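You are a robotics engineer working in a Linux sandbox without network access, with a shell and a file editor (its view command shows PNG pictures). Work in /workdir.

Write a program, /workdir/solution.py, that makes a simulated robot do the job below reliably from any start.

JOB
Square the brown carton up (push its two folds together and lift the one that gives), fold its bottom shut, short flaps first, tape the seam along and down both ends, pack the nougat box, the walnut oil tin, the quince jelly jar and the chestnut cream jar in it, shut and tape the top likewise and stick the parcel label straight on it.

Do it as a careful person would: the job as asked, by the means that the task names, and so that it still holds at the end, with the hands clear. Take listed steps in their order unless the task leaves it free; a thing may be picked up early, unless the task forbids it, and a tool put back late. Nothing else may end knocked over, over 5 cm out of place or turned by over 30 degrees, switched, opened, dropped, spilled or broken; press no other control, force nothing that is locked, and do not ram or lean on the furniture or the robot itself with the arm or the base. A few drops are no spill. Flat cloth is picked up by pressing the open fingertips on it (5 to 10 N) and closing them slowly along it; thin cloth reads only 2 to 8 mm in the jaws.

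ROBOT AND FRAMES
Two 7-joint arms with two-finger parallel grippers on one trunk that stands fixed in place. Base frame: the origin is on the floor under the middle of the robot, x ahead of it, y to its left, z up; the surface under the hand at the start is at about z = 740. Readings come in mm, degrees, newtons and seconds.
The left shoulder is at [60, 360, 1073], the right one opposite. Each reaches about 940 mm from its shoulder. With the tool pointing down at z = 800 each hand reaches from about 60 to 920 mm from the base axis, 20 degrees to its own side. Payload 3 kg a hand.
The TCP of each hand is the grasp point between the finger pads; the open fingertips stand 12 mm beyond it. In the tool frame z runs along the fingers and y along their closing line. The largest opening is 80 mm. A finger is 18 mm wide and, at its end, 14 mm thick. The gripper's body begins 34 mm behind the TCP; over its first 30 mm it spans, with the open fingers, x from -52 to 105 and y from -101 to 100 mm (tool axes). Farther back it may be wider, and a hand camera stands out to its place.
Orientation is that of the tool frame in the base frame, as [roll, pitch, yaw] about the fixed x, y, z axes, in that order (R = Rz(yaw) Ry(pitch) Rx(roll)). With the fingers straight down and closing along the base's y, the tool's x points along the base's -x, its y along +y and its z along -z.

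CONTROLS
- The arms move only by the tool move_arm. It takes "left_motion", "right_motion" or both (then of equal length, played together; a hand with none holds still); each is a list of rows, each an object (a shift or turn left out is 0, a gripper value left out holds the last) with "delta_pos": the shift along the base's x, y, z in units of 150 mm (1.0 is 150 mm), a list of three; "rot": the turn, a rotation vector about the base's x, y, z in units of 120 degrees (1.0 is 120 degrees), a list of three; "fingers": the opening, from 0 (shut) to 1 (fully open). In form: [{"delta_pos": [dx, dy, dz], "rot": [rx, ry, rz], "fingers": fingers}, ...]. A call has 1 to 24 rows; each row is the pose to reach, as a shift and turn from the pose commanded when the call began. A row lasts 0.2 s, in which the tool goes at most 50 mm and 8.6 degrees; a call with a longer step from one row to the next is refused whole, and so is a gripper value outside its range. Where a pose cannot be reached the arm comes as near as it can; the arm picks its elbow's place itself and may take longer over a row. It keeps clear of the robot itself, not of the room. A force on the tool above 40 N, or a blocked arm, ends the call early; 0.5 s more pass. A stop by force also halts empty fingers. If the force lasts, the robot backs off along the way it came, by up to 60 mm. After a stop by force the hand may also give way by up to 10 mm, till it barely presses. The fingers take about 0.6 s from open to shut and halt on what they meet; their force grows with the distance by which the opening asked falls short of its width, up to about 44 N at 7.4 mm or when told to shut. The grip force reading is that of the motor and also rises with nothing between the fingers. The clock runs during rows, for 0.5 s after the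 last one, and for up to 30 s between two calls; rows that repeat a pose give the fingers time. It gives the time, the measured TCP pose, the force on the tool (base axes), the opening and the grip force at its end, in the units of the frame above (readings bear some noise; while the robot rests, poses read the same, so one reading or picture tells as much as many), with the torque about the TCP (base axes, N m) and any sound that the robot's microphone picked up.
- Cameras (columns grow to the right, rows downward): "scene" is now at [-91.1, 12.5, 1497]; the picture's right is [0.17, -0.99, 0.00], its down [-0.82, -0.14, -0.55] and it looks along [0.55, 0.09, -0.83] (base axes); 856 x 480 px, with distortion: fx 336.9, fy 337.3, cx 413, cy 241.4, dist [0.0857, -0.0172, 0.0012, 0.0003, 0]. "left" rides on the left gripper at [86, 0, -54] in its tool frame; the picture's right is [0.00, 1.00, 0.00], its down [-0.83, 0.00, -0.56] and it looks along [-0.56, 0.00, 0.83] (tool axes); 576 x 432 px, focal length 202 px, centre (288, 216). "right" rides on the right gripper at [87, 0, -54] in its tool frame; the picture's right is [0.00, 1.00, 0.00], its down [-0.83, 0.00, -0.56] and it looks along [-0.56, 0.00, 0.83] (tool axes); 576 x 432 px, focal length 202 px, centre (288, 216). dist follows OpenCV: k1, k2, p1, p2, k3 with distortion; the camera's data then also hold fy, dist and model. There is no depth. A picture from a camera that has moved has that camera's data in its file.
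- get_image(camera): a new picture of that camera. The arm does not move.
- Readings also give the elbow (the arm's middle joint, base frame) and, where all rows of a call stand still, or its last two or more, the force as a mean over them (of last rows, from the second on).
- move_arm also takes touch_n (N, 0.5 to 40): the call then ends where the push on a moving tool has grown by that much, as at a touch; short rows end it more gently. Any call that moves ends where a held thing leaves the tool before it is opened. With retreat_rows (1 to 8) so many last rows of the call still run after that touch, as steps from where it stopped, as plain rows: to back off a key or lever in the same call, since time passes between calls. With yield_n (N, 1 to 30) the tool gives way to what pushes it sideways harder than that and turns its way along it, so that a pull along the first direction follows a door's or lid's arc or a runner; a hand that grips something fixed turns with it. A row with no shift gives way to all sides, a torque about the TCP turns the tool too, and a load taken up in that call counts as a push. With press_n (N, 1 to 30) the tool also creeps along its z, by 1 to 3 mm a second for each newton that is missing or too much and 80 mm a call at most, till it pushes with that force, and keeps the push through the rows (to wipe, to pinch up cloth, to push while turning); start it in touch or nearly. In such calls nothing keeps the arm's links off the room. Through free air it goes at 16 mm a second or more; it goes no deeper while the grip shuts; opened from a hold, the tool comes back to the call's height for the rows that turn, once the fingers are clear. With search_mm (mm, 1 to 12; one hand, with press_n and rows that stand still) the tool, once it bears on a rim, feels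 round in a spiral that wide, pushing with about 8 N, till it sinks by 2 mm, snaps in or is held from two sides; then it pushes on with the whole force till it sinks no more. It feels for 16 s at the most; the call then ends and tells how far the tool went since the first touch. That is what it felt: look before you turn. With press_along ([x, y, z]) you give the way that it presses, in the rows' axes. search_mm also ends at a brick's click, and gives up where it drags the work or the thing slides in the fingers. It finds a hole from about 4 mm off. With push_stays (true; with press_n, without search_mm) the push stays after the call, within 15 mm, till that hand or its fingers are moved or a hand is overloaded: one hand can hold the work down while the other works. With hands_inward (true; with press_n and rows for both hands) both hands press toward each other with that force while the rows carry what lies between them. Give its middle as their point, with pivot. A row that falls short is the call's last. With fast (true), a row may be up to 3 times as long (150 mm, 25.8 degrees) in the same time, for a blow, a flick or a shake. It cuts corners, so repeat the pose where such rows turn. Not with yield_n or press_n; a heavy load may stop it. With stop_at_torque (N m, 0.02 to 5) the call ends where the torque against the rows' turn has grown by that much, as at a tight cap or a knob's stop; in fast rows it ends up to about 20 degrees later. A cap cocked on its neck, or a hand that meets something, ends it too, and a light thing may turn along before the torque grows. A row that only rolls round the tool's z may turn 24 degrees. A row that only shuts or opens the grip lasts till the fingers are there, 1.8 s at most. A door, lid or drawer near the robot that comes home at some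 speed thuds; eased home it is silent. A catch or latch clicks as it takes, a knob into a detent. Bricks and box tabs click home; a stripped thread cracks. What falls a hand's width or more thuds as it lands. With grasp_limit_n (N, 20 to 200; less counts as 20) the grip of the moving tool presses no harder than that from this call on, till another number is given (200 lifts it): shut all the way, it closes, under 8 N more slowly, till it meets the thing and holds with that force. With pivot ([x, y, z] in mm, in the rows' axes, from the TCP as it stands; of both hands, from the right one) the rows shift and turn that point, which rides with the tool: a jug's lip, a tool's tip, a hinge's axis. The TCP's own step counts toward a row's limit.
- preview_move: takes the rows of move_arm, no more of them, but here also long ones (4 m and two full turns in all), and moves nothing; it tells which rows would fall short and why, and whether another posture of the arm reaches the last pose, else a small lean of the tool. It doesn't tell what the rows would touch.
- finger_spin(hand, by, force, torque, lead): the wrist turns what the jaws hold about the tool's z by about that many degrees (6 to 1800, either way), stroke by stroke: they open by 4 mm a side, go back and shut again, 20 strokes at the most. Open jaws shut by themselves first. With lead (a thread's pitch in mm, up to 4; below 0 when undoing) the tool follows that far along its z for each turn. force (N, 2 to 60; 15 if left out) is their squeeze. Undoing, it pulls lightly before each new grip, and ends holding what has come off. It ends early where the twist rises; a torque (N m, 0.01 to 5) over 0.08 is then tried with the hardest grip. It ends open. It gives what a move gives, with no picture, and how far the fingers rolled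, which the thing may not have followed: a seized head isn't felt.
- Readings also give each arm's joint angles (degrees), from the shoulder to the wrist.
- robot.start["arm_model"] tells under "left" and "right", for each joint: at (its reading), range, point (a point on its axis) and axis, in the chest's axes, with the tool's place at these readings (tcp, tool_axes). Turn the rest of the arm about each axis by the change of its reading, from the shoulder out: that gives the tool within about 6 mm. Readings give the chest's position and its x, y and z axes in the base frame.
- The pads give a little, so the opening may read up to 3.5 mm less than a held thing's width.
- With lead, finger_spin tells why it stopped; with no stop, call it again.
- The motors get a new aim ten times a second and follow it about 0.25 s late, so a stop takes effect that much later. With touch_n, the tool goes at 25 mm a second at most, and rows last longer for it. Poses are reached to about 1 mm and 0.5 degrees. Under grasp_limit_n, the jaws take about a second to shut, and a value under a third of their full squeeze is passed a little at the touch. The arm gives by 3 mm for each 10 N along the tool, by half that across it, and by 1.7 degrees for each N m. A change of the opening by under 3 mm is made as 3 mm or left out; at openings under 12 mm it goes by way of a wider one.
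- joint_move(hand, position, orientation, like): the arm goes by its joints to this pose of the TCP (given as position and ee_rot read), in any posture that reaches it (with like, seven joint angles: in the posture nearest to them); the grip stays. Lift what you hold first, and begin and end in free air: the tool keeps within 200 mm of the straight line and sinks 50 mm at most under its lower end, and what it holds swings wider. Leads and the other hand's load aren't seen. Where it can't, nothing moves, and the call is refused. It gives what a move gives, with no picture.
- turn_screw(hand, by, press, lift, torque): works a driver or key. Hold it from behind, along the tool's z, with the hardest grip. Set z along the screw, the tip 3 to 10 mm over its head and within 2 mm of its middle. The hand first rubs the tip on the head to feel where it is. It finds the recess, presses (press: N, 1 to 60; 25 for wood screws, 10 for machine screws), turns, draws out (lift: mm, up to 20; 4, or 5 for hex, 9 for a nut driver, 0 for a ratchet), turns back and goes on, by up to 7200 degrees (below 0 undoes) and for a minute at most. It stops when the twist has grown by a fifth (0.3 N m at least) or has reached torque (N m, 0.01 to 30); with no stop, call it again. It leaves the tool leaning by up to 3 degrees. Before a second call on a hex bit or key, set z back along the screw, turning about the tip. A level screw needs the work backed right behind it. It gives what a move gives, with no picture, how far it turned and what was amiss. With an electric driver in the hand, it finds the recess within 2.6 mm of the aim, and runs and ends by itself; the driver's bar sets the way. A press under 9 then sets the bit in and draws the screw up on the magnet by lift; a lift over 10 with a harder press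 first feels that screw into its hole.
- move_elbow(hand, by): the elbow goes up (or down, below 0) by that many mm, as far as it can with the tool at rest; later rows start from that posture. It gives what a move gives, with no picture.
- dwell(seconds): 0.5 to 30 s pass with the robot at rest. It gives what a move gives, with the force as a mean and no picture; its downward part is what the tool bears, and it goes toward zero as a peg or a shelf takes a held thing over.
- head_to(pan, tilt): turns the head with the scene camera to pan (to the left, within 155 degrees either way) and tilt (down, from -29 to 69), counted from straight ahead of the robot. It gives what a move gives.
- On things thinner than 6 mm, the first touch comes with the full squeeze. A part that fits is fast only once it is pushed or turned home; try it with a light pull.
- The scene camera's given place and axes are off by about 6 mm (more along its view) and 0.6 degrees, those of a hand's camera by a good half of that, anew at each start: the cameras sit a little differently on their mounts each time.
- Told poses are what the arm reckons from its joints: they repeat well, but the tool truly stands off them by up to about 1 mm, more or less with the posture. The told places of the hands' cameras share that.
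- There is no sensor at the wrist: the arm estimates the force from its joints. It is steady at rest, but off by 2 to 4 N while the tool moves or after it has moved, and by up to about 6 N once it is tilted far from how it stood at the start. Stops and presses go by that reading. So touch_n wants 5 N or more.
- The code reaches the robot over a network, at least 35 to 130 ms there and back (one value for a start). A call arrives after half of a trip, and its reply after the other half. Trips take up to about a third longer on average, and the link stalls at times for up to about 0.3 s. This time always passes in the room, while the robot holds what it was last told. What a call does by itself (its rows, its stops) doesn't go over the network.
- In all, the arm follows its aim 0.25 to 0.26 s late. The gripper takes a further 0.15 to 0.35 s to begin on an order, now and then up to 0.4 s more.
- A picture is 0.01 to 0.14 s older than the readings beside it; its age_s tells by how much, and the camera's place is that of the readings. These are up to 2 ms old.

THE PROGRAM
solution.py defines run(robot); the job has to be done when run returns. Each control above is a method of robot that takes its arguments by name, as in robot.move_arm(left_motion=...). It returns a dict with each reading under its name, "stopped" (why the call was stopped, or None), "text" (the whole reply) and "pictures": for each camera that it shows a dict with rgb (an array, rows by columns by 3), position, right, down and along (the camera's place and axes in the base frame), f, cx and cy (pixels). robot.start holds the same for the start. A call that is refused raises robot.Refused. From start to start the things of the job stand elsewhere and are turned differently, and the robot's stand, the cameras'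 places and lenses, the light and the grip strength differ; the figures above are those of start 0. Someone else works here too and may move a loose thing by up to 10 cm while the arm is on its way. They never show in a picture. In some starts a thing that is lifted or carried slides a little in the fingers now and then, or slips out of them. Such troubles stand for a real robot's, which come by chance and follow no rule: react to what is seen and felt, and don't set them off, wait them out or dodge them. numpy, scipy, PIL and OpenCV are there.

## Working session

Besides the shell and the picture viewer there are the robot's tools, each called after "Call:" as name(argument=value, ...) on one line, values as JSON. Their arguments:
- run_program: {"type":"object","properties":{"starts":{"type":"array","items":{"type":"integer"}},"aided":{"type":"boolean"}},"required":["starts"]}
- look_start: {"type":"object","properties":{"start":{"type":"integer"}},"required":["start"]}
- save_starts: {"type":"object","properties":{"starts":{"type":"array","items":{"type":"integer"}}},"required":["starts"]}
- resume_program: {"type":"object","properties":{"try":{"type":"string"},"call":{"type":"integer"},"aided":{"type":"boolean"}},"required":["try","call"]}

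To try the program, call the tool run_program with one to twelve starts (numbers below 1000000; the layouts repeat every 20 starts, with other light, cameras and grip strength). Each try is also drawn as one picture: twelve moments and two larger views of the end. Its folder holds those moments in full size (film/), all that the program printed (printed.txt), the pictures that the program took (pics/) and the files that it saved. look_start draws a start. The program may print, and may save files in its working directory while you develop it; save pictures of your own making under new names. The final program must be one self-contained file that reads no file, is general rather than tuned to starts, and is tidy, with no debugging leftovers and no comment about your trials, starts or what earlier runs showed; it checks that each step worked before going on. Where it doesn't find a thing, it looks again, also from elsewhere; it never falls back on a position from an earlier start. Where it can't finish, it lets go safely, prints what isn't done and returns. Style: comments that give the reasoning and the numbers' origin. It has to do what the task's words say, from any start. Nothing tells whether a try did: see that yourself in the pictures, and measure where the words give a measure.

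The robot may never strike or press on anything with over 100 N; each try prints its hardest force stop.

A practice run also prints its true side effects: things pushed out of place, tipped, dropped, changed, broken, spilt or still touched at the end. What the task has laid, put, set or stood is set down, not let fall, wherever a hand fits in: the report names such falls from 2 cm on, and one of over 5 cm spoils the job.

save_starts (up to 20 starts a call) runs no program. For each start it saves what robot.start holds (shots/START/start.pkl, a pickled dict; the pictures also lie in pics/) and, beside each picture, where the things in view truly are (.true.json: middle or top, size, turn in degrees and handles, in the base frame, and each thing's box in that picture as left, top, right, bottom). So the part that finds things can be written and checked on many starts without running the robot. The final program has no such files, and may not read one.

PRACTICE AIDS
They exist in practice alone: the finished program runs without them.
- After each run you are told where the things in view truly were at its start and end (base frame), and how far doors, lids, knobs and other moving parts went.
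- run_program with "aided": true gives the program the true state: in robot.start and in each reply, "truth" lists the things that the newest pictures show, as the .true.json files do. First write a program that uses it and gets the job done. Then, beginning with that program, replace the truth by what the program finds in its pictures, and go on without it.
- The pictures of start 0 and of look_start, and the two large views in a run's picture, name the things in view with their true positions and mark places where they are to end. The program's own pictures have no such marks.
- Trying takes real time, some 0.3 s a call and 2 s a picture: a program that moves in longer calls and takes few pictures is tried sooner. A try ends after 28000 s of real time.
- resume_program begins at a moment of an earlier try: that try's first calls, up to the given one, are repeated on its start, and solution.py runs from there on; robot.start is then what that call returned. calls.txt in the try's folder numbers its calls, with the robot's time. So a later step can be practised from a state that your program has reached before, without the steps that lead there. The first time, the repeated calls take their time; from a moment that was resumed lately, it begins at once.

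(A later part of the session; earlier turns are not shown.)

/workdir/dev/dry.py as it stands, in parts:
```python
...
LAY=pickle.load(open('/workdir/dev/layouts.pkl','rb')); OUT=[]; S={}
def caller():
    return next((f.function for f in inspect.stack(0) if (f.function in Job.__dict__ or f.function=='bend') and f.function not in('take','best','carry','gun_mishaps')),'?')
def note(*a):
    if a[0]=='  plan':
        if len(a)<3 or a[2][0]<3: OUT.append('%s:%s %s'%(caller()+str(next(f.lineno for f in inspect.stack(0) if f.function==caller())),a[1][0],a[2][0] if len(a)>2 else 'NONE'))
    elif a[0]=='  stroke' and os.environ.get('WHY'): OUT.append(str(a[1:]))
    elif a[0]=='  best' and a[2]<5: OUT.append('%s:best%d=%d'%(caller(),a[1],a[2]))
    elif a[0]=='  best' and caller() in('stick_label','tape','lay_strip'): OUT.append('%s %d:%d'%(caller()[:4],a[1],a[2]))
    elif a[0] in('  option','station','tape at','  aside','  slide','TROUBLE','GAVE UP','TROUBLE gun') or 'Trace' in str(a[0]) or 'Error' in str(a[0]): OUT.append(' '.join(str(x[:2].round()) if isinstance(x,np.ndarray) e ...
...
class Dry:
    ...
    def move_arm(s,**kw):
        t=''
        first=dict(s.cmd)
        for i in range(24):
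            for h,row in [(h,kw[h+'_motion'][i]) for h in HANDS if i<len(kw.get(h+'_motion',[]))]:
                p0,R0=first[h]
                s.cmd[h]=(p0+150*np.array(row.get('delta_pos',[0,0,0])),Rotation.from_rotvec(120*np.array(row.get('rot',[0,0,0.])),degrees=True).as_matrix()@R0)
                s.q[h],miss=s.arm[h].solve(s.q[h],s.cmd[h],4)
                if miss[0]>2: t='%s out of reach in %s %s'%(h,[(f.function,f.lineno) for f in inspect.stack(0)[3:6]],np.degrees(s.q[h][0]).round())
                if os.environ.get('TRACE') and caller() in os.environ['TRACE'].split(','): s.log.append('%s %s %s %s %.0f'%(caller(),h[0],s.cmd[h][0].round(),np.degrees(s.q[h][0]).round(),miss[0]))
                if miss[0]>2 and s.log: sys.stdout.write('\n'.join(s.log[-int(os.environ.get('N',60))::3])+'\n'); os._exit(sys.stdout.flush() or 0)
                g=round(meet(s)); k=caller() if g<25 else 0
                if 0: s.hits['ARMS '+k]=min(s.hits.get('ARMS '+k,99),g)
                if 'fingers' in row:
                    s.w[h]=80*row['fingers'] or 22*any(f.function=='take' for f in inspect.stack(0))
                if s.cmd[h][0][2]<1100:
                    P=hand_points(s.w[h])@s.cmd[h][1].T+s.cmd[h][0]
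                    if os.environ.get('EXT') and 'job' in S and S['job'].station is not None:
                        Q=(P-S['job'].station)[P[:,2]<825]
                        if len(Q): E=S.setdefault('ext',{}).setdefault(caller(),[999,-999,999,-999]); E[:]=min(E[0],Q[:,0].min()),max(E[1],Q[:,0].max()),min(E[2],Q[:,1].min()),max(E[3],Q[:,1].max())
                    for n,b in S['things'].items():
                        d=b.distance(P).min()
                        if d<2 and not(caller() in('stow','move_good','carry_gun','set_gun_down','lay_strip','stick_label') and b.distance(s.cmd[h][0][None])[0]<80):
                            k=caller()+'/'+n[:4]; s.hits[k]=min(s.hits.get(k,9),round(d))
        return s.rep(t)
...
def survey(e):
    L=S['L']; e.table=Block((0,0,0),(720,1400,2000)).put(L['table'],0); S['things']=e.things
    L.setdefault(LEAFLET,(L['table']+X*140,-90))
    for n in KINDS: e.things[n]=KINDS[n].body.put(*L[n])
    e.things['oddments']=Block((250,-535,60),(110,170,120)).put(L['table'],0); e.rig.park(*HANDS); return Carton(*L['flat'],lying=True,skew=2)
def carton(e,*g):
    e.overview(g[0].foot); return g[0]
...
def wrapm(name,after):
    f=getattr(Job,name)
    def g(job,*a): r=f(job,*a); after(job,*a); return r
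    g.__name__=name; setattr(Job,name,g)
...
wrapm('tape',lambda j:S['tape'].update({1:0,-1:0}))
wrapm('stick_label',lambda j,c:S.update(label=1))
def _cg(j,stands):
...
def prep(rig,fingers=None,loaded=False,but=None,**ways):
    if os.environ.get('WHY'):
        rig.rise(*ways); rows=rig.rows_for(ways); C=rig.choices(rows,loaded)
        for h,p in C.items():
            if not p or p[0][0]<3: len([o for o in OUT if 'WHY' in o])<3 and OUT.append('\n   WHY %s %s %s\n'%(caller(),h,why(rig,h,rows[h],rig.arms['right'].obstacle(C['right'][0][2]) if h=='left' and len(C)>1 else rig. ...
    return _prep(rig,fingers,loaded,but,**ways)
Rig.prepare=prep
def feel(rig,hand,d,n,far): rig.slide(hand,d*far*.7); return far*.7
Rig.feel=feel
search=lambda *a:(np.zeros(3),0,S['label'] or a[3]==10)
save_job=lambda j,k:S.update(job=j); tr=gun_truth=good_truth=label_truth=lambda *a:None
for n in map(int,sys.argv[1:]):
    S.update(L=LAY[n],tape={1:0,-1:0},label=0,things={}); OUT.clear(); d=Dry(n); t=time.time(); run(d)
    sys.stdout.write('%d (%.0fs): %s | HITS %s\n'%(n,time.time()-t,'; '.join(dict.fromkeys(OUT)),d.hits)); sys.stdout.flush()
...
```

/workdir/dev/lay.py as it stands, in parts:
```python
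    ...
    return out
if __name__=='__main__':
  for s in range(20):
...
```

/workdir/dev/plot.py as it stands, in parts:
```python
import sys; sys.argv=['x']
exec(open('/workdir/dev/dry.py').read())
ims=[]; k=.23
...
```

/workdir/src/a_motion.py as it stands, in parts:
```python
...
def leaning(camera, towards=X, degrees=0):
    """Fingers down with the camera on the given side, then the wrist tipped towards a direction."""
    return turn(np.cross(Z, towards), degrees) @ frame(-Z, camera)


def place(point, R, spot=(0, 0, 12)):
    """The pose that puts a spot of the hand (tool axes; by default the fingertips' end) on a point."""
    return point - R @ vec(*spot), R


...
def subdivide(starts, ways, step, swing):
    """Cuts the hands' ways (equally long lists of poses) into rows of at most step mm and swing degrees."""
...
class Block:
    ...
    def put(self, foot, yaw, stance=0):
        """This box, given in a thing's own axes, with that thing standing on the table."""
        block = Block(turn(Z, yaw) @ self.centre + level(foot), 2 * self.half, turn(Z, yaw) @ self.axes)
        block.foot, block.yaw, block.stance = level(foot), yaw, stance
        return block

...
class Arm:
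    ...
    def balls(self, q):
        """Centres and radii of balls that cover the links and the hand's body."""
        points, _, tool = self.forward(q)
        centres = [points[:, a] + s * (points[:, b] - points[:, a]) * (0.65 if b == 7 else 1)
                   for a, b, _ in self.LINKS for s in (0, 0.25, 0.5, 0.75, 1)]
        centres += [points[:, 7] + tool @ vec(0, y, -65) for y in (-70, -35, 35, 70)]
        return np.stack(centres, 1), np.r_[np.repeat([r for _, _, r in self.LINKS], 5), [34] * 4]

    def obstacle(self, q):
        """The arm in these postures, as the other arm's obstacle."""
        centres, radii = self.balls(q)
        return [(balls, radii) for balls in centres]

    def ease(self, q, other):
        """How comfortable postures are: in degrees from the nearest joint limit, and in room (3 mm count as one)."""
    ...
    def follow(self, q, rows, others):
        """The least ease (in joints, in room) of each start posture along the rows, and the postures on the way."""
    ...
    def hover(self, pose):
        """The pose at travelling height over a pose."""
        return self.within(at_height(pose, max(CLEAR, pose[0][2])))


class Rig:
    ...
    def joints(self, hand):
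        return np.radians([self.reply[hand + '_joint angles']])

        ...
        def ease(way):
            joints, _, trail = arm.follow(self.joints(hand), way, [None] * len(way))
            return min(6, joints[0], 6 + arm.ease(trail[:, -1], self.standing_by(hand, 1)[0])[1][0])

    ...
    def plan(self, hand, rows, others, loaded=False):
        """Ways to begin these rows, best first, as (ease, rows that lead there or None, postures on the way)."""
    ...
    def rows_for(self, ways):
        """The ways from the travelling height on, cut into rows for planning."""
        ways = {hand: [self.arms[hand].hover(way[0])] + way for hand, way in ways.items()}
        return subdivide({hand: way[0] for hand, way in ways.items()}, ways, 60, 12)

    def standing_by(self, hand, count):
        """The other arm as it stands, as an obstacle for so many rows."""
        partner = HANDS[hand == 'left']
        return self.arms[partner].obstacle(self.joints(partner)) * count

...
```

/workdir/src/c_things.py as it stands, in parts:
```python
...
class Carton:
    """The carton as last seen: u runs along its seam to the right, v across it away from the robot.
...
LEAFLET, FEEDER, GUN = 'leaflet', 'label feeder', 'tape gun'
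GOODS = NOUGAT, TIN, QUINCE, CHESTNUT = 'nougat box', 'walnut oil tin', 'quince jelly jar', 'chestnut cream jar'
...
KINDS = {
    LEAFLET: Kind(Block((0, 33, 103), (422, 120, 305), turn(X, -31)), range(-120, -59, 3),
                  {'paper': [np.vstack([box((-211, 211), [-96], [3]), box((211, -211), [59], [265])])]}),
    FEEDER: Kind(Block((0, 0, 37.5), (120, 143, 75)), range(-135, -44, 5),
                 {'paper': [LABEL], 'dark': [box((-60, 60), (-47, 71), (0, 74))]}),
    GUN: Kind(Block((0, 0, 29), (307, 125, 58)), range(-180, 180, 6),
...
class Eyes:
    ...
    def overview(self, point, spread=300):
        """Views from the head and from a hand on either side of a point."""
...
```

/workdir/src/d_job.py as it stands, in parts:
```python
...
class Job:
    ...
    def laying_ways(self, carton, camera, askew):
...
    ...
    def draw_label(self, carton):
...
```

```bash
cd /workdir && sed -n 741,1029p src/d_job.py; cat src/e_run.py; cat dev/aid.py
```

```text
        def look():
            """The gun may slide or swing in the fingers; it is steered by where it is now."""
            nonlocal grip
            grip = slipped(grip, self.eyes.gun_in_hand(grip) - lying)
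            self.pick = compose(compose(way[0], inverse(WORK_GRIP)), grip)
            gun_truth(rig, grip)

        def at(*spot):
            return self.roller_at(carton, grip, *spot)

        with self.gun_mishaps():
            way = self.take(GUN, lambda gun: self.best(self.taping_ways(carton, (gun.foot, gun.yaw))))[2]
            grip, lying = WORK_GRIP, self.eyes.gun_in_hand(WORK_GRIP)
            rig.move(right=way[1], step=8)
            rig.move(right=way[2:4], step=20, swing=6)
            look()
            # Tape is laid wherever the roller presses with 4 N or more, so both faces are found by touch.
            rig.move(right=at(150, -TAB), step=20)
            rig.move(right=at(132, -TAB), step=5)
            wall = 132 - (rig.feel('right', -u, 5, 17) or 13) - 1
            note('  wall', wall)
            rig.move(right=at(wall, -4), step=4)
            rig.move(right=[at(132, -2), at(130, 20), at(108, 20, 15)], step=6)
            look()
            rig.move(right=at(108, 20, 15), step=6)
            top = 20 - (rig.feel('right', -Z, 6, 17) or 13)
            note('  top', top)
            rig.move(right=at(-25, top, 15), step=5)
            rig.move(right=at(-5, 112, 25), step=15)        # the tape parts as the gun is lifted
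            look()
            rig.move(right=way[-5:-1], step=20, swing=6)
            self.set_gun_down(self.pick)
            self.pick = None
            rig.slide('left', Z * 25, step=8)
            rig.rise('left')

    # --------------------------------------------------------------------------------------------- turning over

    def turn_over(self):
        def go_on(carton):
            if not carton.lying and (abs(carton.yaw + 90) > 8 or abs(carton.foot[1] - self.station[1]) > 15):
                self.shift(carton, self.station, -90)
            else:
                self.roll(carton)

        self.choose_station()
        self.achieve('turn the carton over', lambda c: c.shut_below and not c.lying, go_on, tries=7)

    @staticmethod
    def rolling_way(carton, after, hand, ahead):
        """A finger's back presses on an end wall; at 48 degrees the hand's body clears the carton.

        It presses off the middle, to keep the hand off the table. The carton that is still open leans to the right,
        so it is taken near the top, and higher on the right: the squeeze then holds it square.
        """
        u, side = carton.u, 1 if hand == 'right' else -1
        leans = carton.lying and not carton.shut_below
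        up = 42 if leans else 25 * carton.lying
        contact = Z * (up + 3 * side * leans) - carton.v * 34
        square = carton.but(skew=90, foot=carton.foot + u * up * cosd(carton.skew) * leans)
        sag = Z * (HALF_SHORT + up) * (1 - sind(carton.skew)) * leans
        was, will = square.middle[2] - TABLE, after.middle[2] - TABLE + 2 * carton.lying

        def at(angle, squeeze, lift):
            R = turn(u, ahead - angle) @ leaning(-carton.v, u * side, 48)
            middle = square.foot + (after.foot - square.foot) * angle / 90 + Z * (
                was * cosd(angle) + will * sind(angle) + lift)
            return place(middle + turn(u, -angle) @ contact + u * side * (113.5 - squeeze), R, tip(R, 80, -u * side))

        return ([shifted(at(0, gap, 0), -sag) for gap in (-25, -3)] + [at(0, 5, 0)]
                + [at(a, 5, 5) for a in range(0, 91, 10)] + [at(90, 5, 0), at(90, -20, 0)])

    def roll(self, carton):
        """Squeezes the end walls between both hands and rolls the top away by a quarter turn, on to the station."""
        rig = self.rig
        after = carton.but(foot=self.station, lying=not carton.lying, shut_below=carton.shut_below or not carton.lying,
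                           shut_above=False, flaps=[0] * 4)
        self.expected = [after]
        ways = {}
        for hand, aheads in (('left', (45, 35, 25, 55)), ('right', (30, 20, 40, 50))):
            options = [(hand, ahead, self.rolling_way(carton, after, hand, ahead)) for ahead in aheads]
            ways[hand] = self.best((option for option in options if rig.room(option[2], hand_points(80)) > 3), 6)[2]
        rig.prepare(fingers=80, **ways)
        for first, last, step in ((0, 1, 45), (1, 2, 8), (2, 4, 2), (4, 13, 12), (13, 14, 3), (14, 15, 6)):
            rig.move(step=step, swing=5, **{hand: poses[first:last] for hand, poses in ways.items()})
            tr(rig, 'roll %d' % last)

    # -------------------------------------------------------------------------------------------------- packing

    def set_long_flaps(self, low, high, outward):
        """Brings the long flaps between two angles. They spring back by 20 degrees, or by half of a wide bend."""
        def wrong(carton):
            return [side for side in ('back', 'front') if not low < carton.flap(side) < high]

        def plan(carton, sides, hand, lean):
            """The other hand's hold on a short flap, and this hand's ways along the long ones."""
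            end, ways = carton.u * (1 if hand == 'right' else -1), []
            for side in sides:
                out, angle = carton.wall(side)[2], carton.flap(side)
                R = turn(carton.u, 12 * (side == 'back')) @ leaning(end, end, 15)         # away from the leaflet
                if angle >= high:                           # the fingertips push on its inner face
                    way = [place(carton.on_flap(side, a, 64, 0) + end * 50 + Z * 2, R, tip(R, 0, out - Z))
                           for a in np.linspace(angle + 16, outward, 12)]
                else:                                       # the fingers' back pushes on its free edge
                    way = [place(carton.on_flap(side, a) + end * 50 - Z * 14, R, tip(R, 0, -out - Z))
                           for a in np.linspace(angle, 8, 8)]
                    way.insert(0, shifted(way[0], out * 14))
                ways.append([at_height(way[0], 955)] + way)                      # just over the flaps
            hinge, R = carton.middle - end * 111.7 + Z * 47, leaning(-carton.v, -carton.v, lean)
            tilt = turn(np.cross(end, Z), 15 + 4 * self.attempt)          # outward, to keep the wrists apart
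            hold = [(hinge + Z * 66, R), (hinge + tilt @ Z * 66, tilt @ R)]
            whole = [shifted(ways[0][0], end * 170)] * 2 + sum(ways, [])
            return hand, hold, ways, {hand: whole, HANDS[hand == 'left']: hold + hold[1:] * (len(whole) - 2)}

        def bend(carton):
            rig = self.rig
            rig.park(*HANDS)
            plans = [plan(carton, wrong(carton)[:count], hand, lean) for count in range(len(wrong(carton)), 0, -1)
                     for hand, lean in (('right', 20), ('left', 0), ('right', 0), ('left', -15))]
            hand, hold, ways, both = self.best((p for p in plans if rig.room(p[-1][p[0]], hand_points(0)) > 3), 9)
            holder, aside = HANDS[hand == 'left'], both[hand][0]
            bent = np.isin(SIDES, wrong(carton)[:len(ways)])
            self.expected = [carton.but(flaps=np.where(bent, outward / 2 + 1, carton.flaps))]
            rig.prepare(fingers=0, **both)
            rig.grip(holder, 30)
            rig.move(**{holder: shifted(hold[0], Z * 40)})
            rig.move(step=10, **{holder: hold[0]})
            rig.grip(holder, 0)
            down = Z * (rig.feel(holder, -Z, 13, 12, stride=2) or 12)     # pressed down, the carton stays in place
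            rig.move(swing=3, **{holder: shifted(hold[1], -down)})
            rig.move(**{hand: aside})
            for way in ways:
                rig.move(**{hand: way[0]})
                rig.move(step=15, **{hand: way[1]})
                rig.move(step=8, **{hand: way[2:]})
                tr(rig, 'bent')
                rig.move(step=15, **{hand: way[-2::-1]})
            rig.move(**{hand: aside})
            rig.move(step=2, swing=3, **{holder: [shifted(hold[0], -down), hold[0]]})
            rig.grip(holder, 30)

        self.achieve('bend the long flaps', lambda c: not wrong(c), bend, tries=5)

    def pack(self):
        self.set_long_flaps(-90, -35, outward=-95)          # spread, so that the hand's body gets down to the rim
        for name in GOODS:
            self.achieve(f'pack the {name}', lambda c: name in self.packed, lambda c: self.stow(c, name), tries=6)
        self.set_long_flaps(-32, 1, outward=-30)            # long flaps that lean in would jam the short ones

    def stowing_ways(self, name, thing):
        """Ways (hand, opening, poses) from a grip on a good to its place; it enters nearer the carton's middle."""
        carton, packing = self.carton, PACKING[name]
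        axes = turn(Z, carton.yaw)
        camera = axes @ packing.camera
        for far_round, hand, (opening, grip) in product((0, 1), HANDS, self.grips(name, thing, packing, camera)[:6]):
            end = (carton.foot + axes @ packing.slot + camera * packing.offset + Z * (grip[0][2] - TABLE),
                   leaning(camera, -camera, packing.lean))
            entry = shifted(end, -axes @ unit(level(packing.slot, 0)) * (2 if name == TIN else 7))
            way = swings(at_height(grip, 1000), at_height(entry, 1000))[far_round]
            if self.rig.room(way, hand_points(opening)) > 10:
                yield hand, opening, [grip] + way + [shifted(entry, Z * 110), shifted(entry, Z * 20), end]

    def stow(self, carton, name):
        """Packs a good; if it is hemmed in or too far off for that, it first comes nearer."""
        for good in GOODS:
            if good not in self.packed:
                self.eyes.find(good, self.eyes.views)
        self.rig.park(*HANDS)
        try:
            self.carry(name, lambda thing: self.best(self.stowing_ways(name, thing), least=4 * (self.attempt < 2)))
        except Cramped:
            return self.set_aside(name, carton.foot - carton.u * 280, carton.block().points(25))
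        self.packed.add(name)
        del self.things[name]
        good_truth(self.rig, carton, name)

    # ------------------------------------------------------------------------------------------------ labelling

    def label(self):
        def labelled(carton):
            shape = {'paper': [box((-45, 45), (-30, 30), carton.top[2] - TABLE + vec(0, 0.5))]}
            foot, yaw, score = search(self.eyes.views, shape, carton.foot, 90, carton.yaw + np.arange(-30, 31, 3))
            note('  label', turn(Z, -carton.yaw) @ (foot - carton.foot), yaw - carton.yaw, round(score, 2))
            return score > 0.4

        def go_on(carton):
            feeder = self.things[FEEDER]
            if pinch and search(self.eyes.views, {'paper': [LABEL]}, feeder.foot, 10, [feeder.yaw])[2] < 0.4:
                return self.lay_label(carton, *pinch)
            try:
                pinch[:] = self.draw_label(carton)
            except Cramped:                                 # the carton stands too near the feeder
                foot = self.free_place(carton.foot - Y * 110, CIRCLE, FOOTING * 0.9)
                self.shift(carton, carton.foot if foot is None else foot, -85)

        pinch = []
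        self.achieve('stick the label on', labelled, go_on, tries=8)

    @staticmethod
    def holding_label(point, forward, slope, camera, askew):
        """The left hand with the label's end at a point. The hand may come askew in the label's plane."""
        R = frame(forward * cosd(slope) - Z * sind(slope), np.cross(forward, Z) * camera) @ turn(Y, askew * camera)
        return place(point, R)

    def laying_ways(self, carton, camera, askew):
        """The label's places, in the middle of a long flap as the leaflet shows it, and the left hand's ways there."""
        spots = (-8, 120), (-8, 66), (-8, 52), (-12, 46), (-16, 40), (-43, 40), (-63, 45), (-125, 80), (-125, 160)
        for middle in (carton.top + carton.v * side for side in (-37, 37)):
            way = [self.holding_label(middle + carton.u * (along - abs(askew) / 4) + Z * up, carton.u, 48, camera, askew)
                   for along, up in spots]
            if self.rig.room(way, hand_points(16)) > 3:
                yield middle, way

    def draw_label(self, carton):
        """The left hand pinches the label's free end and draws it off the feeder. Gives how it holds it."""
        rig, eyes = self.rig, self.eyes
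        rig.park('right')
        feeder = eyes.find(FEEDER, eyes.glance('left', level(self.things[FEEDER].foot - X * 70, 940), -X) or eyes.views)
        into = heading(feeder.yaw + 90)

        def options():
            for askew, camera in product((0, -25, -38, 25), (1, -1)):
                end = feeder.foot + into * (LABEL_END + 16 - abs(askew) / 15) + Z * (LABEL_HEIGHT + 6)
                way = [self.holding_label(end + into * along + Z * up, into, 35, camera, askew)
                       for along, up in ((-50, 10), (0, 0), (-90, 36), (-90, 150))]
                if rig.room([shifted(way[0], Z * 200)] + way, hand_points(50), FEEDER, [carton.block()]) > 6:
                    for _, onward in self.laying_ways(carton, camera, askew):
                        yield 'left', (camera, askew), way + onward

        _, pinch, way = self.best(options(), 8, least=2)
        note('  option', pinch)
        rig.prepare(fingers=50, but=FEEDER, left=way)
        rig.move(left=way[0])
        rig.move(left=way[1], step=8, wary=True)
        rig.grip('left', 0)
        label_truth(rig, 'pinched')
        rig.move(left=way[2], step=5)
        rig.move(left=way[3], step=20)
        label_truth(rig, 'drawn')
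        return pinch

    def lay_label(self, carton, *pinch):
        """The left hand lets the label's far end down on the carton, and the right one presses it on from there."""
        rig, u = self.rig, carton.u

        def on(point):
            return place(point, leaning(u, u, 29), (9, 0, 12))

        def dab(along):
            rig.move(right=on(middle + u * along + Z * 20))
            rig.slide('right', -Z * 16, step=6)
            rig.feel('right', -Z, 8, 12)

        middle, ways = self.best(((spot, {'left': way, 'right': [on(spot + u * 150 + Z * 100)] * 5 + [on(spot + u * 33)] * 4})
                                  for spot, way in self.laying_ways(carton, *pinch)), 8)
        way = ways['left']
        rig.grip('left', 0)
        rig.prepare(**ways)
        rig.grip('right', 14)
        rig.move(left=way[0], right=ways['right'][0], step=25)
        rig.move(left=way[1], step=12)
        rig.move(left=way[2:5], step=4)
        label_truth(rig, 'laid')
        dab(33)                                             # now that it sticks there, it peels off the lower finger
        rig.grip('left', 16)
        rig.move(left=way[5:7], step=4)
        rig.move(left=way[7:], step=15)
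        rig.park('left')
        for along in (12, -12, -36):
            rig.slide('right', Z * 20, step=10)
            dab(along)
        rig.slide('right', Z * 40, step=10)
        label_truth(rig, 'dabbed')

    def tidy_up(self):
        """Lets go of everything, returns the gun to where it lay, and clears the hands."""
        self.back_off()
        try:
            if self.gun_home:
                self.move_gun([(self.gun_home.foot, self.gun_home.yaw)])
        except Trouble as trouble:
            print(f'Not done: put the tape gun back ({trouble}).')
        self.back_off()

    def steps(self):
        return [('find everything and make room', self.survey), ('square the carton up', self.square_up),
                ('fold the bottom', self.fold), ('tape the bottom', self.tape), ('turn the carton over', self.turn_over),
                ('pack the goods', self.pack), ('fold the top', self.fold), ('tape the top', self.tape),
                ('stick the label on', self.label)]


def run(robot):
    job = Job(robot)
    steps = job.steps()
    try:
        while steps:
            steps[0][1]()
            del steps[0]
    except Trouble as trouble:
        print(f'Stopped: {trouble}. Not done: ' + '; '.join(what for what, _ in steps) + '.')
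    finally:
        job.tidy_up()

# ---- development aids
import re, pickle, time, traceback, warnings, base64
warnings.filterwarnings('ignore')
np.set_printoptions(precision=1,suppress=True,linewidth=200)
LOG=open('log.txt','w'); KNOWN={}; DATA=[]; RESUME=None; ROBOT=[None]
def note(*a):
    print(*a,file=LOG); LOG.flush()
def truth(rep):
    t=rep.get('truth') or []
    if isinstance(t,dict): t=t['things']
    return {x['name']:x for x in t}
def true_carton(like):
    """the true carton in the stance of like"""
    g=lambda n:vec(*KNOWN['brown carton'+n]['centre'])
    l,r,f,k=g(' left wall'),g(' right wall'),g(''),g(' back wall'); mid=(l+r+f+k)/4
    u=heading(KNOWN['brown carton']['yaw']); u=u if u@like.u>0 else -u
    c=like.but(foot=mid,yaw=like.yaw+wrap(bearing(u)-like.yaw)); skew=KNOWN['brown carton left wall']['now']
    flaps=[]
    for side in SIDES:
        m,_,out,_,h=c.but(skew=skew).wall(side); p=m+c.axes[:,2]*(h+20)
        n=min((n for n in KNOWN if n.endswith(' flap')),key=lambda n:np.linalg.norm(vec(*KNOWN[n]['centre'])-p))
        flaps.append(KNOWN[n]['now'])
    return c.but(skew=skew,flaps=flaps)
def versus(eyes,name,got):
    try:
        if name=='carton':
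            t=true_carton(got); return 'ERR',(got.foot-t.foot)[:2],round(got.yaw-t.yaw,1),round(got.skew-t.skew,1),got.flaps-t.flaps
        t=KNOWN[{'tape gun':'red tape gun'}.get(name,name)]; p=vec(*t['centre'][:2])
        if name==FEEDER: p=p-heading(t['yaw']+90)[:2]*12.4
        return 'ERR',got[:2]-p,0 if 'jar' in name else round(wrap(got[2]-t['yaw'],180),1)
    except KeyError: return ()
class Counted:
    def __init__(s,r,n=0): s.r=r; s.n=n; s.start=r.start; s.Refused=r.Refused; KNOWN.update(truth(r.start))
    def __getattr__(s,k):
        def f(**kw):
            out=getattr(s.r,k)(**kw); s.n+=1; s.last=out; T=truth(out)
            for n,t in T.items():
                if n in KNOWN and 'carton' not in n and np.linalg.norm(vec(*t['centre'])-KNOWN[n]['centre'])>12 and abs(t['centre'][2]-KNOWN[n]['centre'][2])<2 and t['foot_top_z'][0]<742: note('  MOVED #%d'%s.n,n,KNOWN[n]['centre'],t['centre'])
            KNOWN.update(T)
            for l in out['text'].split('\n'):
                if l.startswith('heard') and not re.fullmatch(r'heard:( rip,?)+',l): note('  #%d'%s.n,l[:80])
            if out.get('stopped'): note('  #%d STOP'%s.n,out['stopped'][:150])
            return out
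        return f
_view=Eyes.view
def _saving(self,name):
    v=_view(self,name); p=self.rig.robot.last['pictures'][name]
    DATA.append(dict(n=self.rig.robot.n,name=name,told=v.told,error=v.error.copy(),tone=self.table_tones[name],clear=np.packbits(v.clear>0.5),truth=pickle.dumps(KNOWN),pic={k:x for k,x in p.items() if k!='rgb'}))
    with open('views.pkl','ab') as f: pickle.dump(DATA[-1],f)
    return v
Eyes.view=_saving
def tr(rig,tag=''):
    f=KNOWN.get('brown carton'); fl=' / '.join(' '.join('%s%.0f'%(s[0],KNOWN.get('brown carton %s %s flap'%(s,end),{'now':0})['now']) for s in SIDES) for end in('bottom','top')) if f else ''
    note('   ',tag,'#%d'%rig.robot.n,f and (KNOWN['brown carton left wall']['now'],f['centre'],f['yaw'],f['tilt']),fl,'L',rig.force('left').round(),'R',rig.force('right').round())

def gun_truth(rig,grip):
    g=KNOWN.get('red tape gun')
    if g:
        p,R=compose(rig.pose('right'),inverse(grip)); c,h=(R.T@(vec(*x)-p)-Z*29 for x in(g['centre'],g['handles'][0]))
        note('    gun in hand: centre err',c,'roller side err %.1f'%(c[2]+(c[2]-h[2])*141.5/93),rig.force('right').round())
def good_truth(rig,carton,name):
    g=KNOWN.get(name)
    if g: note('    packed',name,turn(Z,-carton.yaw)@(vec(*g['centre'])-carton.foot),g['yaw'],g['tilt'],g['foot_top_z'])
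def label_truth(rig,tag):
    l=KNOWN.get('parcel label')
    if l: note('    label',tag,l['centre'],l['yaw'],l['tilt'],l['foot_top_z'],rig.force('left').round())
def save_job(job,k):
    e=job.eyes; B=lambda b:b and dict(b.__dict__)
    pickle.dump(dict(n=job.rig.robot.n,k=k,start={a:b for a,b in job.rig.robot.first.items() if a not in('pictures','truth')},things={n:B(b) for n,b in job.things.items()},
        table=B(e.table),errors=e.errors,tones=e.table_tones,mounts=e.mounts,home=B(job.gun_home),stand=job.gun_stand,station=job.station,packed=job.packed,known=KNOWN,
        carton={n:getattr(job.carton,n) for n in('foot','yaw','lying','shut_below','shut_above','skew','flaps')}),open('ck_%d.pkl'%k,'wb'))
def boot(robot):
    r=Counted(robot); r.first=robot.start
    if not RESUME: return Job(r),0
    S=pickle.loads(base64.b64decode(RESUME)); r.n=S['n']; r.first=S['start']; KNOWN.update(S['known'])
    def B(d):
        b=Block.__new__(Block); b.stance=0; b.__dict__.update(d); return b
    r.start={**S['start'],**r.dwell(seconds=.5)}; r.start['arm_model']=S['start']['arm_model']
    r.start['pictures']={h:dict(position=X,right=X,down=Y,along=Z) for h in HANDS}
    job=Job(r); e=job.eyes; job.things.update({n:B(d) for n,d in S['things'].items()})
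    e.table,e.errors,e.table_tones,e.mounts=B(S['table']),S['errors'],S['tones'],S['mounts']
    job.gun_home,job.station,job.packed,job.carton=B(S['home']),S['station'],S['packed'],Carton(**S['carton'])
    job.gun_stand=S.get('stand') or (job.things[GUN].foot,job.things[GUN].yaw); job.things['oddments']=Block((250,-535,60),(110,170,120)).put(e.table.foot,0)
    if CALL:
        r.get_image(camera='scene')
        r.n=CALL+1; job.carton=true_carton(job.carton.but(**STANCE))
    for n in FIX: t=KNOWN[n]; job.things[n]=KINDS[n].body.put(t['centre'],t['yaw'])
    job.carton=e.carton(job.carton)
    return job,S['k']
UNTIL=99; CALL=0; STANCE={}; FIX=[]
def run(robot):
    t0=time.time(); job=None
    try:
        job,first=boot(robot)
        for k,(what,step) in enumerate(job.steps()):
            if k<first: continue
            if k>=UNTIL: return
            note('==',k,what,'#%d'%job.rig.robot.n,'%.0fs'%(time.time()-t0)); step(); save_job(job,k+1)
        job.tidy_up(); note('DONE #%d'%job.rig.robot.n,'%.0fs'%(time.time()-t0),job.rig.reply.get('t'))
    except Trouble as e: note('GAVE UP',e)
    except Exception: note(traceback.format_exc()[-900:])
def gun_note(rig,tag):
    g=KNOWN.get('red tape gun')
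    if g: note('    gun',tag,'#%d'%rig.robot.n,g['centre'],g['yaw'],g['tilt'],g['foot_top_z'],rig.aim['right'][0],rig.force('right').round(),rig.width('right'))
```

```bash
cd /workdir && python3 - <<'E'
s=open('dev/dry.py').read()
s=s.replace("caller() in('stick_label','tape','lay_strip')","caller() in('draw_label','lay_label','tape','lay_strip')")
s=s.replace("'lay_strip','stick_label') and b.distance","'lay_strip','draw_label','lay_label') and b.distance")
s=s.replace("wrapm('stick_label',lambda j,c:S.update(label=1))","wrapm('lay_label',lambda j,*a:S.update(label=1)); wrapm('draw_label',lambda j,*a:S.update(drawn=1))")
s=s.replace("def feel(rig,hand,d,n,far):","def feel(rig,hand,d,n,far,stride=0):")
s=s.replace("search=lambda *a:(np.zeros(3),0,S['label'] or a[3]==10)","search=lambda *a:(np.zeros(3),0,1-S['drawn'] if a[3]==10 else S['label'])")
s=s.replace("label=0,things={})","label=0,drawn=0,things={})")
open('dev/dry.py','w').write(s)
E
time dev/dd 0 1 2 3 4 5 6 7
```

```text
0 (66s): station [ 460 -280.]; carry_gun1369:r 2; gun [ 400 -760.] 170; tape 1:14; tape at [ 460 -170.] -60; lay_ 1:14; stow:best0=0; aside nougat box; draw 5:21; option (1, -25); lay_label:best2=4; gun [ 402 -414.] 13
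2 (68s): station [ 500 -250.]; gun [ 460 -740.] 170; tape 1:14; tape at [ 500 -170.] -60; lay_ 1:14; draw 5:21; option (1, -25); lay_label:best2=4; carry_gun:best6=4; gun [ 475 -437.] 16
4 (103s): station [ 480 -250.]; gun [ 440 -750.] -165; tape 1:14; tape at [ 480 -170.] -60; lay_ 1:14; stow:best0=0; aside nougat box; move_good:best0=0; slide_away:best0=0; aside walnut oil tin; aside quince jelly jar; slide [-71 -24.]; draw 5:15; option (1, -25); lay_ 2:5; carry_gun:best6=4; gun [ 420 -479.] 13 | HITS {'slide_away/noug': -7}
6 (63s): station [ 500 -280.]; gun [ 460 -780.] -165; tape 1:14; tape at [ 500 -170.] -60; lay_ 1:14; draw 5:21; option (1, -25); lay_label:best2=4; gun [ 514 -526.] 10
1 (86s): station [ 380 -260.]; aside walnut oil tin; aside chestnut cream jar; gun [ 350 -760.] -165; roll:best4=4; tape 1:11; tape at [ 380 -120.] -60; lay_ 3:10; stow:best0=0; aside nougat box; move_good:best0=0; slide [ 11 -142.]; tape 24:10; tape at [ 380 -100.] -60; gun [ 350 -750.] 170; lay_ 2:9; lay_ 2:10; draw 6:8; option (-1, 0); lay_ 1:11; gun [ 401 -617.] 13 | HITS {'slide_away/labe': -2, 'slide_away/noug'
3 (68s): station [ 500 -280.]; gun [ 510 -780.] -165; tape 1:14; tape at [ 500 -170.] -60; lay_ 1:14; draw 5:21; option (1, -25); lay_label:best2=4; gun [ 577 -506.] 1
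5 (85s): station [ 460 -370.]; aside walnut oil tin; gun [ 420 -870.] -165; tape 1:14; tape at [ 460 -190.] -60; lay_ 1:13; stow:best4=4; aside nougat box; move_good:best0=0; slide [ 60 -123.]; tape 1:13; lay_ 1:12; draw_label:best4=3; option (-1, 25); lay_ 1:14; gun [ 429 -592.] 26 | HITS {'slide_away/noug': -7}
7 (66s): station [ 490 -270.]; gun [ 580 -750.] -165; tape 1:14; tape at [ 490 -170.] -60; lay_ 1:14; draw 5:21; option (1, -25); lay_ 2:5; gun [ 484 -509.] 33
real	5m5.521s
user	9m57.605s
sys	0m2.499s
```

```bash
cd /workdir && sed -i "s/if not p or p\[0\]\[0\]<3: len/if not p or p[0][0]<(6 if caller()==os.environ['WHY'] else 3): len/" dev/dry.py && dev/rs && export OMP_NUM_THREADS=1 && (WHY=lay_label python3 dev/dry.py 3 8 9 > /tmp/d1 2>&1 & WHY=lay_label python3 dev/dry.py 11 15 > /tmp/d2 2>&1; wait); cat /tmp/d1 /tmp/d2 | sed "s/(array[^;]*;//g" | cut -c1-700
```

```text
3 (83s): station [ 500. -280.] table; gun [ 510. -780.] -165; tape 1:14; tape at [ 500. -170.] -60;  lay_ 1:14;      draw 5:21;   option (1, -25); lay_label:best2=4; 
   WHY lay_label left j2 5 row 7/16 at [ 513. -128.  895.] q [125.  94. -80. 116. 118.  38.  37.]
; gun [ 577. -506.] 1 | HITS {}
8 (98s): station [ 500. -260.] table;   aside walnut oil tin;   aside quince jelly jar; gun [ 460. -760.] -165; tape 1:14; tape at [ 500. -170.] -60;  lay_ 1:14;     stow:best0=0;   aside nougat box;  draw 5:21;   option (1, -25); lay_label:best2=4; 
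   WHY lay_label left j2 5 row 7/16 at [ 513. -128.  895.] q [125.  94. -80. 116. 118.  38.  37.]
; gun [ 551. -581.] 8 | HITS {}
9 (94s): station [ 490. -260.] table; gun [ 500. -760.] -165; tape 1:14; tape at [ 490. -170.] -60;  lay_ 1:14;     stow:best0=0;   aside nougat box; move_good:best0=0;   slide [ -7. 156.];  draw 5:21;   option (1, -25); lay_ 2:5; 
   WHY lay_label left other 5 row 10/16 at [ 489. -105.  895.] q [-56. -73. 110. 120. 117.  22.  22.]
; gun [ 562. -524.] 11 | HITS {'slide_away/noug': -7}
11 (88s): station [ 500. -340.] table; gun [ 440. -820.] 170; tape 1:14; tape at [ 500. -170.] -60;  lay_ 1:14;      draw 5:20;   option (-1, -25); lay_ 1:11; gun [ 570. -519.] 9 | HITS {}
15 (94s): station [ 490. -200.] table;   aside nougat box; move_good:best0=0;   slide [  0. 220.];   aside quince jelly jar; gun [ 510. -700.] -165; tape 1:14; tape at [ 490. -170.] -60;  lay_ 1:14;     stow:best0=0;   draw_label:best0=0;  draw 3:19;   option (-1, 0); lay_ 1:11; gun [ 594. -615.] -8 | HITS {'slide_away/noug': -7, 'crank/labe': -2}
```

```bash
cd /workdir && cat > dev/dry_label.py <<'E'
"""only the label step, kinematically, for a spread of carton places: dry_label.py layouts..."""
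import sys; ARGS=sys.argv[1:]; sys.argv[1:]=[]
exec(open('/workdir/dev/dry.py').read())
def setup(n,foot,yaw):
    S.update(L=LAY[n],tape={1:0,-1:0},label=0,drawn=0,things={}); OUT.clear(); d=Dry(n); job=Job(d); job.eyes.survey()
    for g in GOODS: del job.things[g]
    job.things[GUN]=KINDS[GUN].body.put((480,-780),195); job.gun_stand=(job.things[GUN].foot,195)
    job.carton=Carton(foot,yaw,lying=False,shut_below=True,shut_above=True); job.eyes.overview(job.carton.foot)
    return d,job
if __name__=='__main__' and ARGS and ARGS[0]=='why':
    d,job=setup(int(ARGS[1]),(500,-170),-60); c=job.carton; rig=job.rig; u=c.u
    pinch=job.draw_label(c); w=sys.stdout.write
    w('%s left now %s\n'%(pinch,np.degrees(rig.joints('left')).round()))
    on=lambda p:place(p,leaning(u,u,29),(9,0,12))
    for spot,way in job.laying_ways(c,*pinch):
        rows=rig.rows_for({'left':way,'right':[on(spot+u*150+Z*100)]*5+[on(spot+u*33)]*4})
        L=rig.plan('left',rows['left'],rig.standing_by('left',len(rows['left'])))
        for e,lead,tr_ in L[:3]: w('L %.0f %s %s\n'%(e,lead is not None,np.degrees(tr_[[0,-1]]).round()))
        ob=rig.arms['left'].obstacle(L[0][2])
        R=rig.plan('right',rows['right'],ob)
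        for e,lead,tr_ in R[:3]: w('R %.0f %s %s\n'%(e,lead is not None,np.degrees(tr_[[0,-1]]).round()))
        R=rig.plan('right',rows['right'],[None]*len(ob))
        for e,lead,tr_ in R[:3]:
            c1,r1=rig.arms['right'].balls(tr_); G=np.array([np.linalg.norm(c1[i][:,None]-ob[i][0],axis=2)-r1[:,None]-ob[i][1] for i in range(len(ob))]); G[:,16:,16:]=999
            w('R free %.0f %s gap %.0f at %s\n'%(e,np.degrees(tr_[-1]).round(),G.min(),np.unravel_index(G.argmin(),G.shape)))
E
OMP_NUM_THREADS=1 python3 dev/dry_label.py why 3
```

```text
(1, -25) left now [[  18.   -8.    3.  150. -127.   28. -141.]]
L 3 False [[-45. -68.  83. 116.  76.  39.  54.]
 [-30. -62.  92. 139.  93.  22.  38.]]
L 3 False [[137.  49. -89. 118.  54.  24.  64.]
 [ 99.  12. -28. 131.  96. -28.   7.]]
L 1 False [[-44. -63.  86. 116.  70.  35.  56.]
 [-31. -49.  95. 139.  87.  11.  38.]]
R 11 False [[  -7.   -4.    2.  114.   24.   87. -129.]
 [   1.   11.   10.  140.   37.   46. -138.]]
R 11 False [[   1.   -4.   -5.  114.   23.   87. -129.]
 [   9.   11.    3.  139.   38.   47. -139.]]
R 11 True [[  13.   -4.  -17.  114.   23.   87. -129.]
 [  20.   11.   -8.  139.   41.   48. -141.]]
R free 34 [   1.   11.   10.  140.   37.   46. -138.] gap 34 at (np.int64(10), np.int64(13), np.int64(20))
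R free 34 [  20.   11.   -8.  139.   41.   48. -141.] gap 33 at (np.int64(10), np.int64(12), np.int64(20))
R free 34 [   9.   11.    3.  139.   38.   47. -139.] gap 34 at (np.int64(10), np.int64(12), np.int64(20))
L 4 False [[127.  35. -82. 119.  41.  15.  64.]
 [ 99.  11. -38. 135.  82. -21.  15.]]
L 4 False [[-53. -63.  86. 114.  78.  37.  45.]
 [-40. -56.  93. 137. 102.  21.  21.]]
L 2 False [[-53. -61.  87. 115.  76.  34.  46.]
 [-41. -51.  94. 136. 100.  17.  19.]]
R 12 True [[  10.    7.  -11.  101.   26.   88. -126.]
 [  17.   20.   -4.  126.   39.   51. -136.]]
R 12 False [[   1.    7.   -2.  101.   25.   88. -125.]
 [   8.   20.    5.  126.   35.   49. -133.]]
R 12 False [[ -10.    7.   10.  101.   24.   87. -124.]
 [  -2.   20.   16.  126.   31.   47. -131.]]
R free 34 [  17.   20.   -4.  126.   39.   51. -136.] gap 35 at (np.int64(10), np.int64(13), np.int64(20))
R free 34 [   8.   20.    5.  126.   35.   49. -133.] gap 35 at (np.int64(10), np.int64(13), np.int64(20))
R free 34 [  -2.   20.   16.  126.   31.   47. -131.] gap 36 at (np.int64(10), np.int64(13), np.int64(20))
```

```bash
cd /workdir && cat >> dev/dry_label.py <<'E'
if __name__=='__main__' and ARGS and ARGS[0]=='why2':
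    d,job=setup(int(ARGS[1]),(500,-170),-60); c=job.carton; rig=job.rig; u=c.u
    pinch=job.draw_label(c); w=sys.stdout.write; arm=rig.arms['left']; w('%s\n'%np.degrees(arm.limits).T)
    on=lambda p:place(p,leaning(u,u,29),(9,0,12))
    for spot,way in job.laying_ways(c,*pinch):
      for name,path in (('direct',way),('hover',[arm.hover(rig.aim['left']),arm.hover(way[0])]+way)):
        rows=subdivide(rig.aim,{'left':path},60,12)['left']
        j,r,T=arm.follow(rig.joints('left'),rows,[None]*len(rows)); w('%s %s %s\n'%(name,j,r))
        for p,q in list(zip(rows,T[0]))[::2]: w('  %s %s %s\n'%(p[0].round(),np.degrees(q).round(),np.round(arm.ease(q[None],None)).ravel()))
      break
E
OMP_NUM_THREADS=1 python3 dev/dry_label.py why2 3
```

```text
[[-164.  -99. -164.    6. -164.  -33. -209.]
 [ 164.   99.  164.  174.  164.  179.  119.]]
direct [20.5] [34.3]
  [508. 145. 977.] [  21.   -6.    7.  148. -122.   27. -146.] [29. 34.]
  [490.  39. 976.] [  26.   -0.   12.  141. -113.   26. -157.] [28. 34.]
  [471. -67. 976.] [  30.    8.   17.  130. -103.   25. -171.] [28. 34.]
  [ 453. -172.  975.] [  34.   19.   20.  118.  -93.   25. -187.] [22. 34.]
  [ 453. -172.  907.] [  36.   26.   19.  115. -105.   27. -175.] [30. 34.]
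  [ 449. -165.  895.] [  36.   27.   18.  116. -108.   27. -172.] [30. 34.]
  [ 425. -125.  900.] [  35.   20.   19.  125. -112.   26. -166.] [29. 34.]
  [394. -71. 935.] [  33.    7.   19.  137. -112.   22. -165.] [26. 34.]
  [ 394.  -71. 1015.] [  32.   -4.   18.  139.  -91.   17. -186.] [21. 34.]
hover [-1061.9] [34.3]
  [ 518.  197. 1028.] [  16.  -15.    3.  150. -117.   23. -153.] [25. 34.]
  [ 518.  197. 1130.] [  13.  -27.    4.  150.  -88.   17. -186.] [20. 34.]
  [ 499.   92. 1130.] [  20.  -22.   10.  145.  -78.   19. -194.] [15. 34.]
  [ 481.  -14. 1130.] [  26.  -13.   15.  137.  -69.   22. -203.] [ 6. 34.]
  [ 462. -120. 1130.] [  32.   -2.   19.  125.  -62.   25. -209.] [ 0. 34.]
  [ 453. -172. 1078.] [  34.    8.   21.  119.  -70.   25. -209.] [ 0. 34.]
  [ 453. -172.  975.] [  37.   18.   17.  118.  -92.   24. -187.] [22. 34.]
  [ 453. -172.  907.] [  38.   26.   16.  115. -104.   26. -175.] [29. 34.]
  [ 449. -165.  895.] [  38.   27.   16.  116. -107.   26. -172.] [29. 34.]
  [ 425. -125.  900.] [  37.   20.   16.  125. -112.   25. -166.] [28. 34.]
  [394. -71. 935.] [  36.    7.   16.  137. -112.   22. -165.] [25. 34.]
  [ 394.  -71. 1015.] [  35.   -4.   15.  139.  -91.   17. -186.] [21. 34.]
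```

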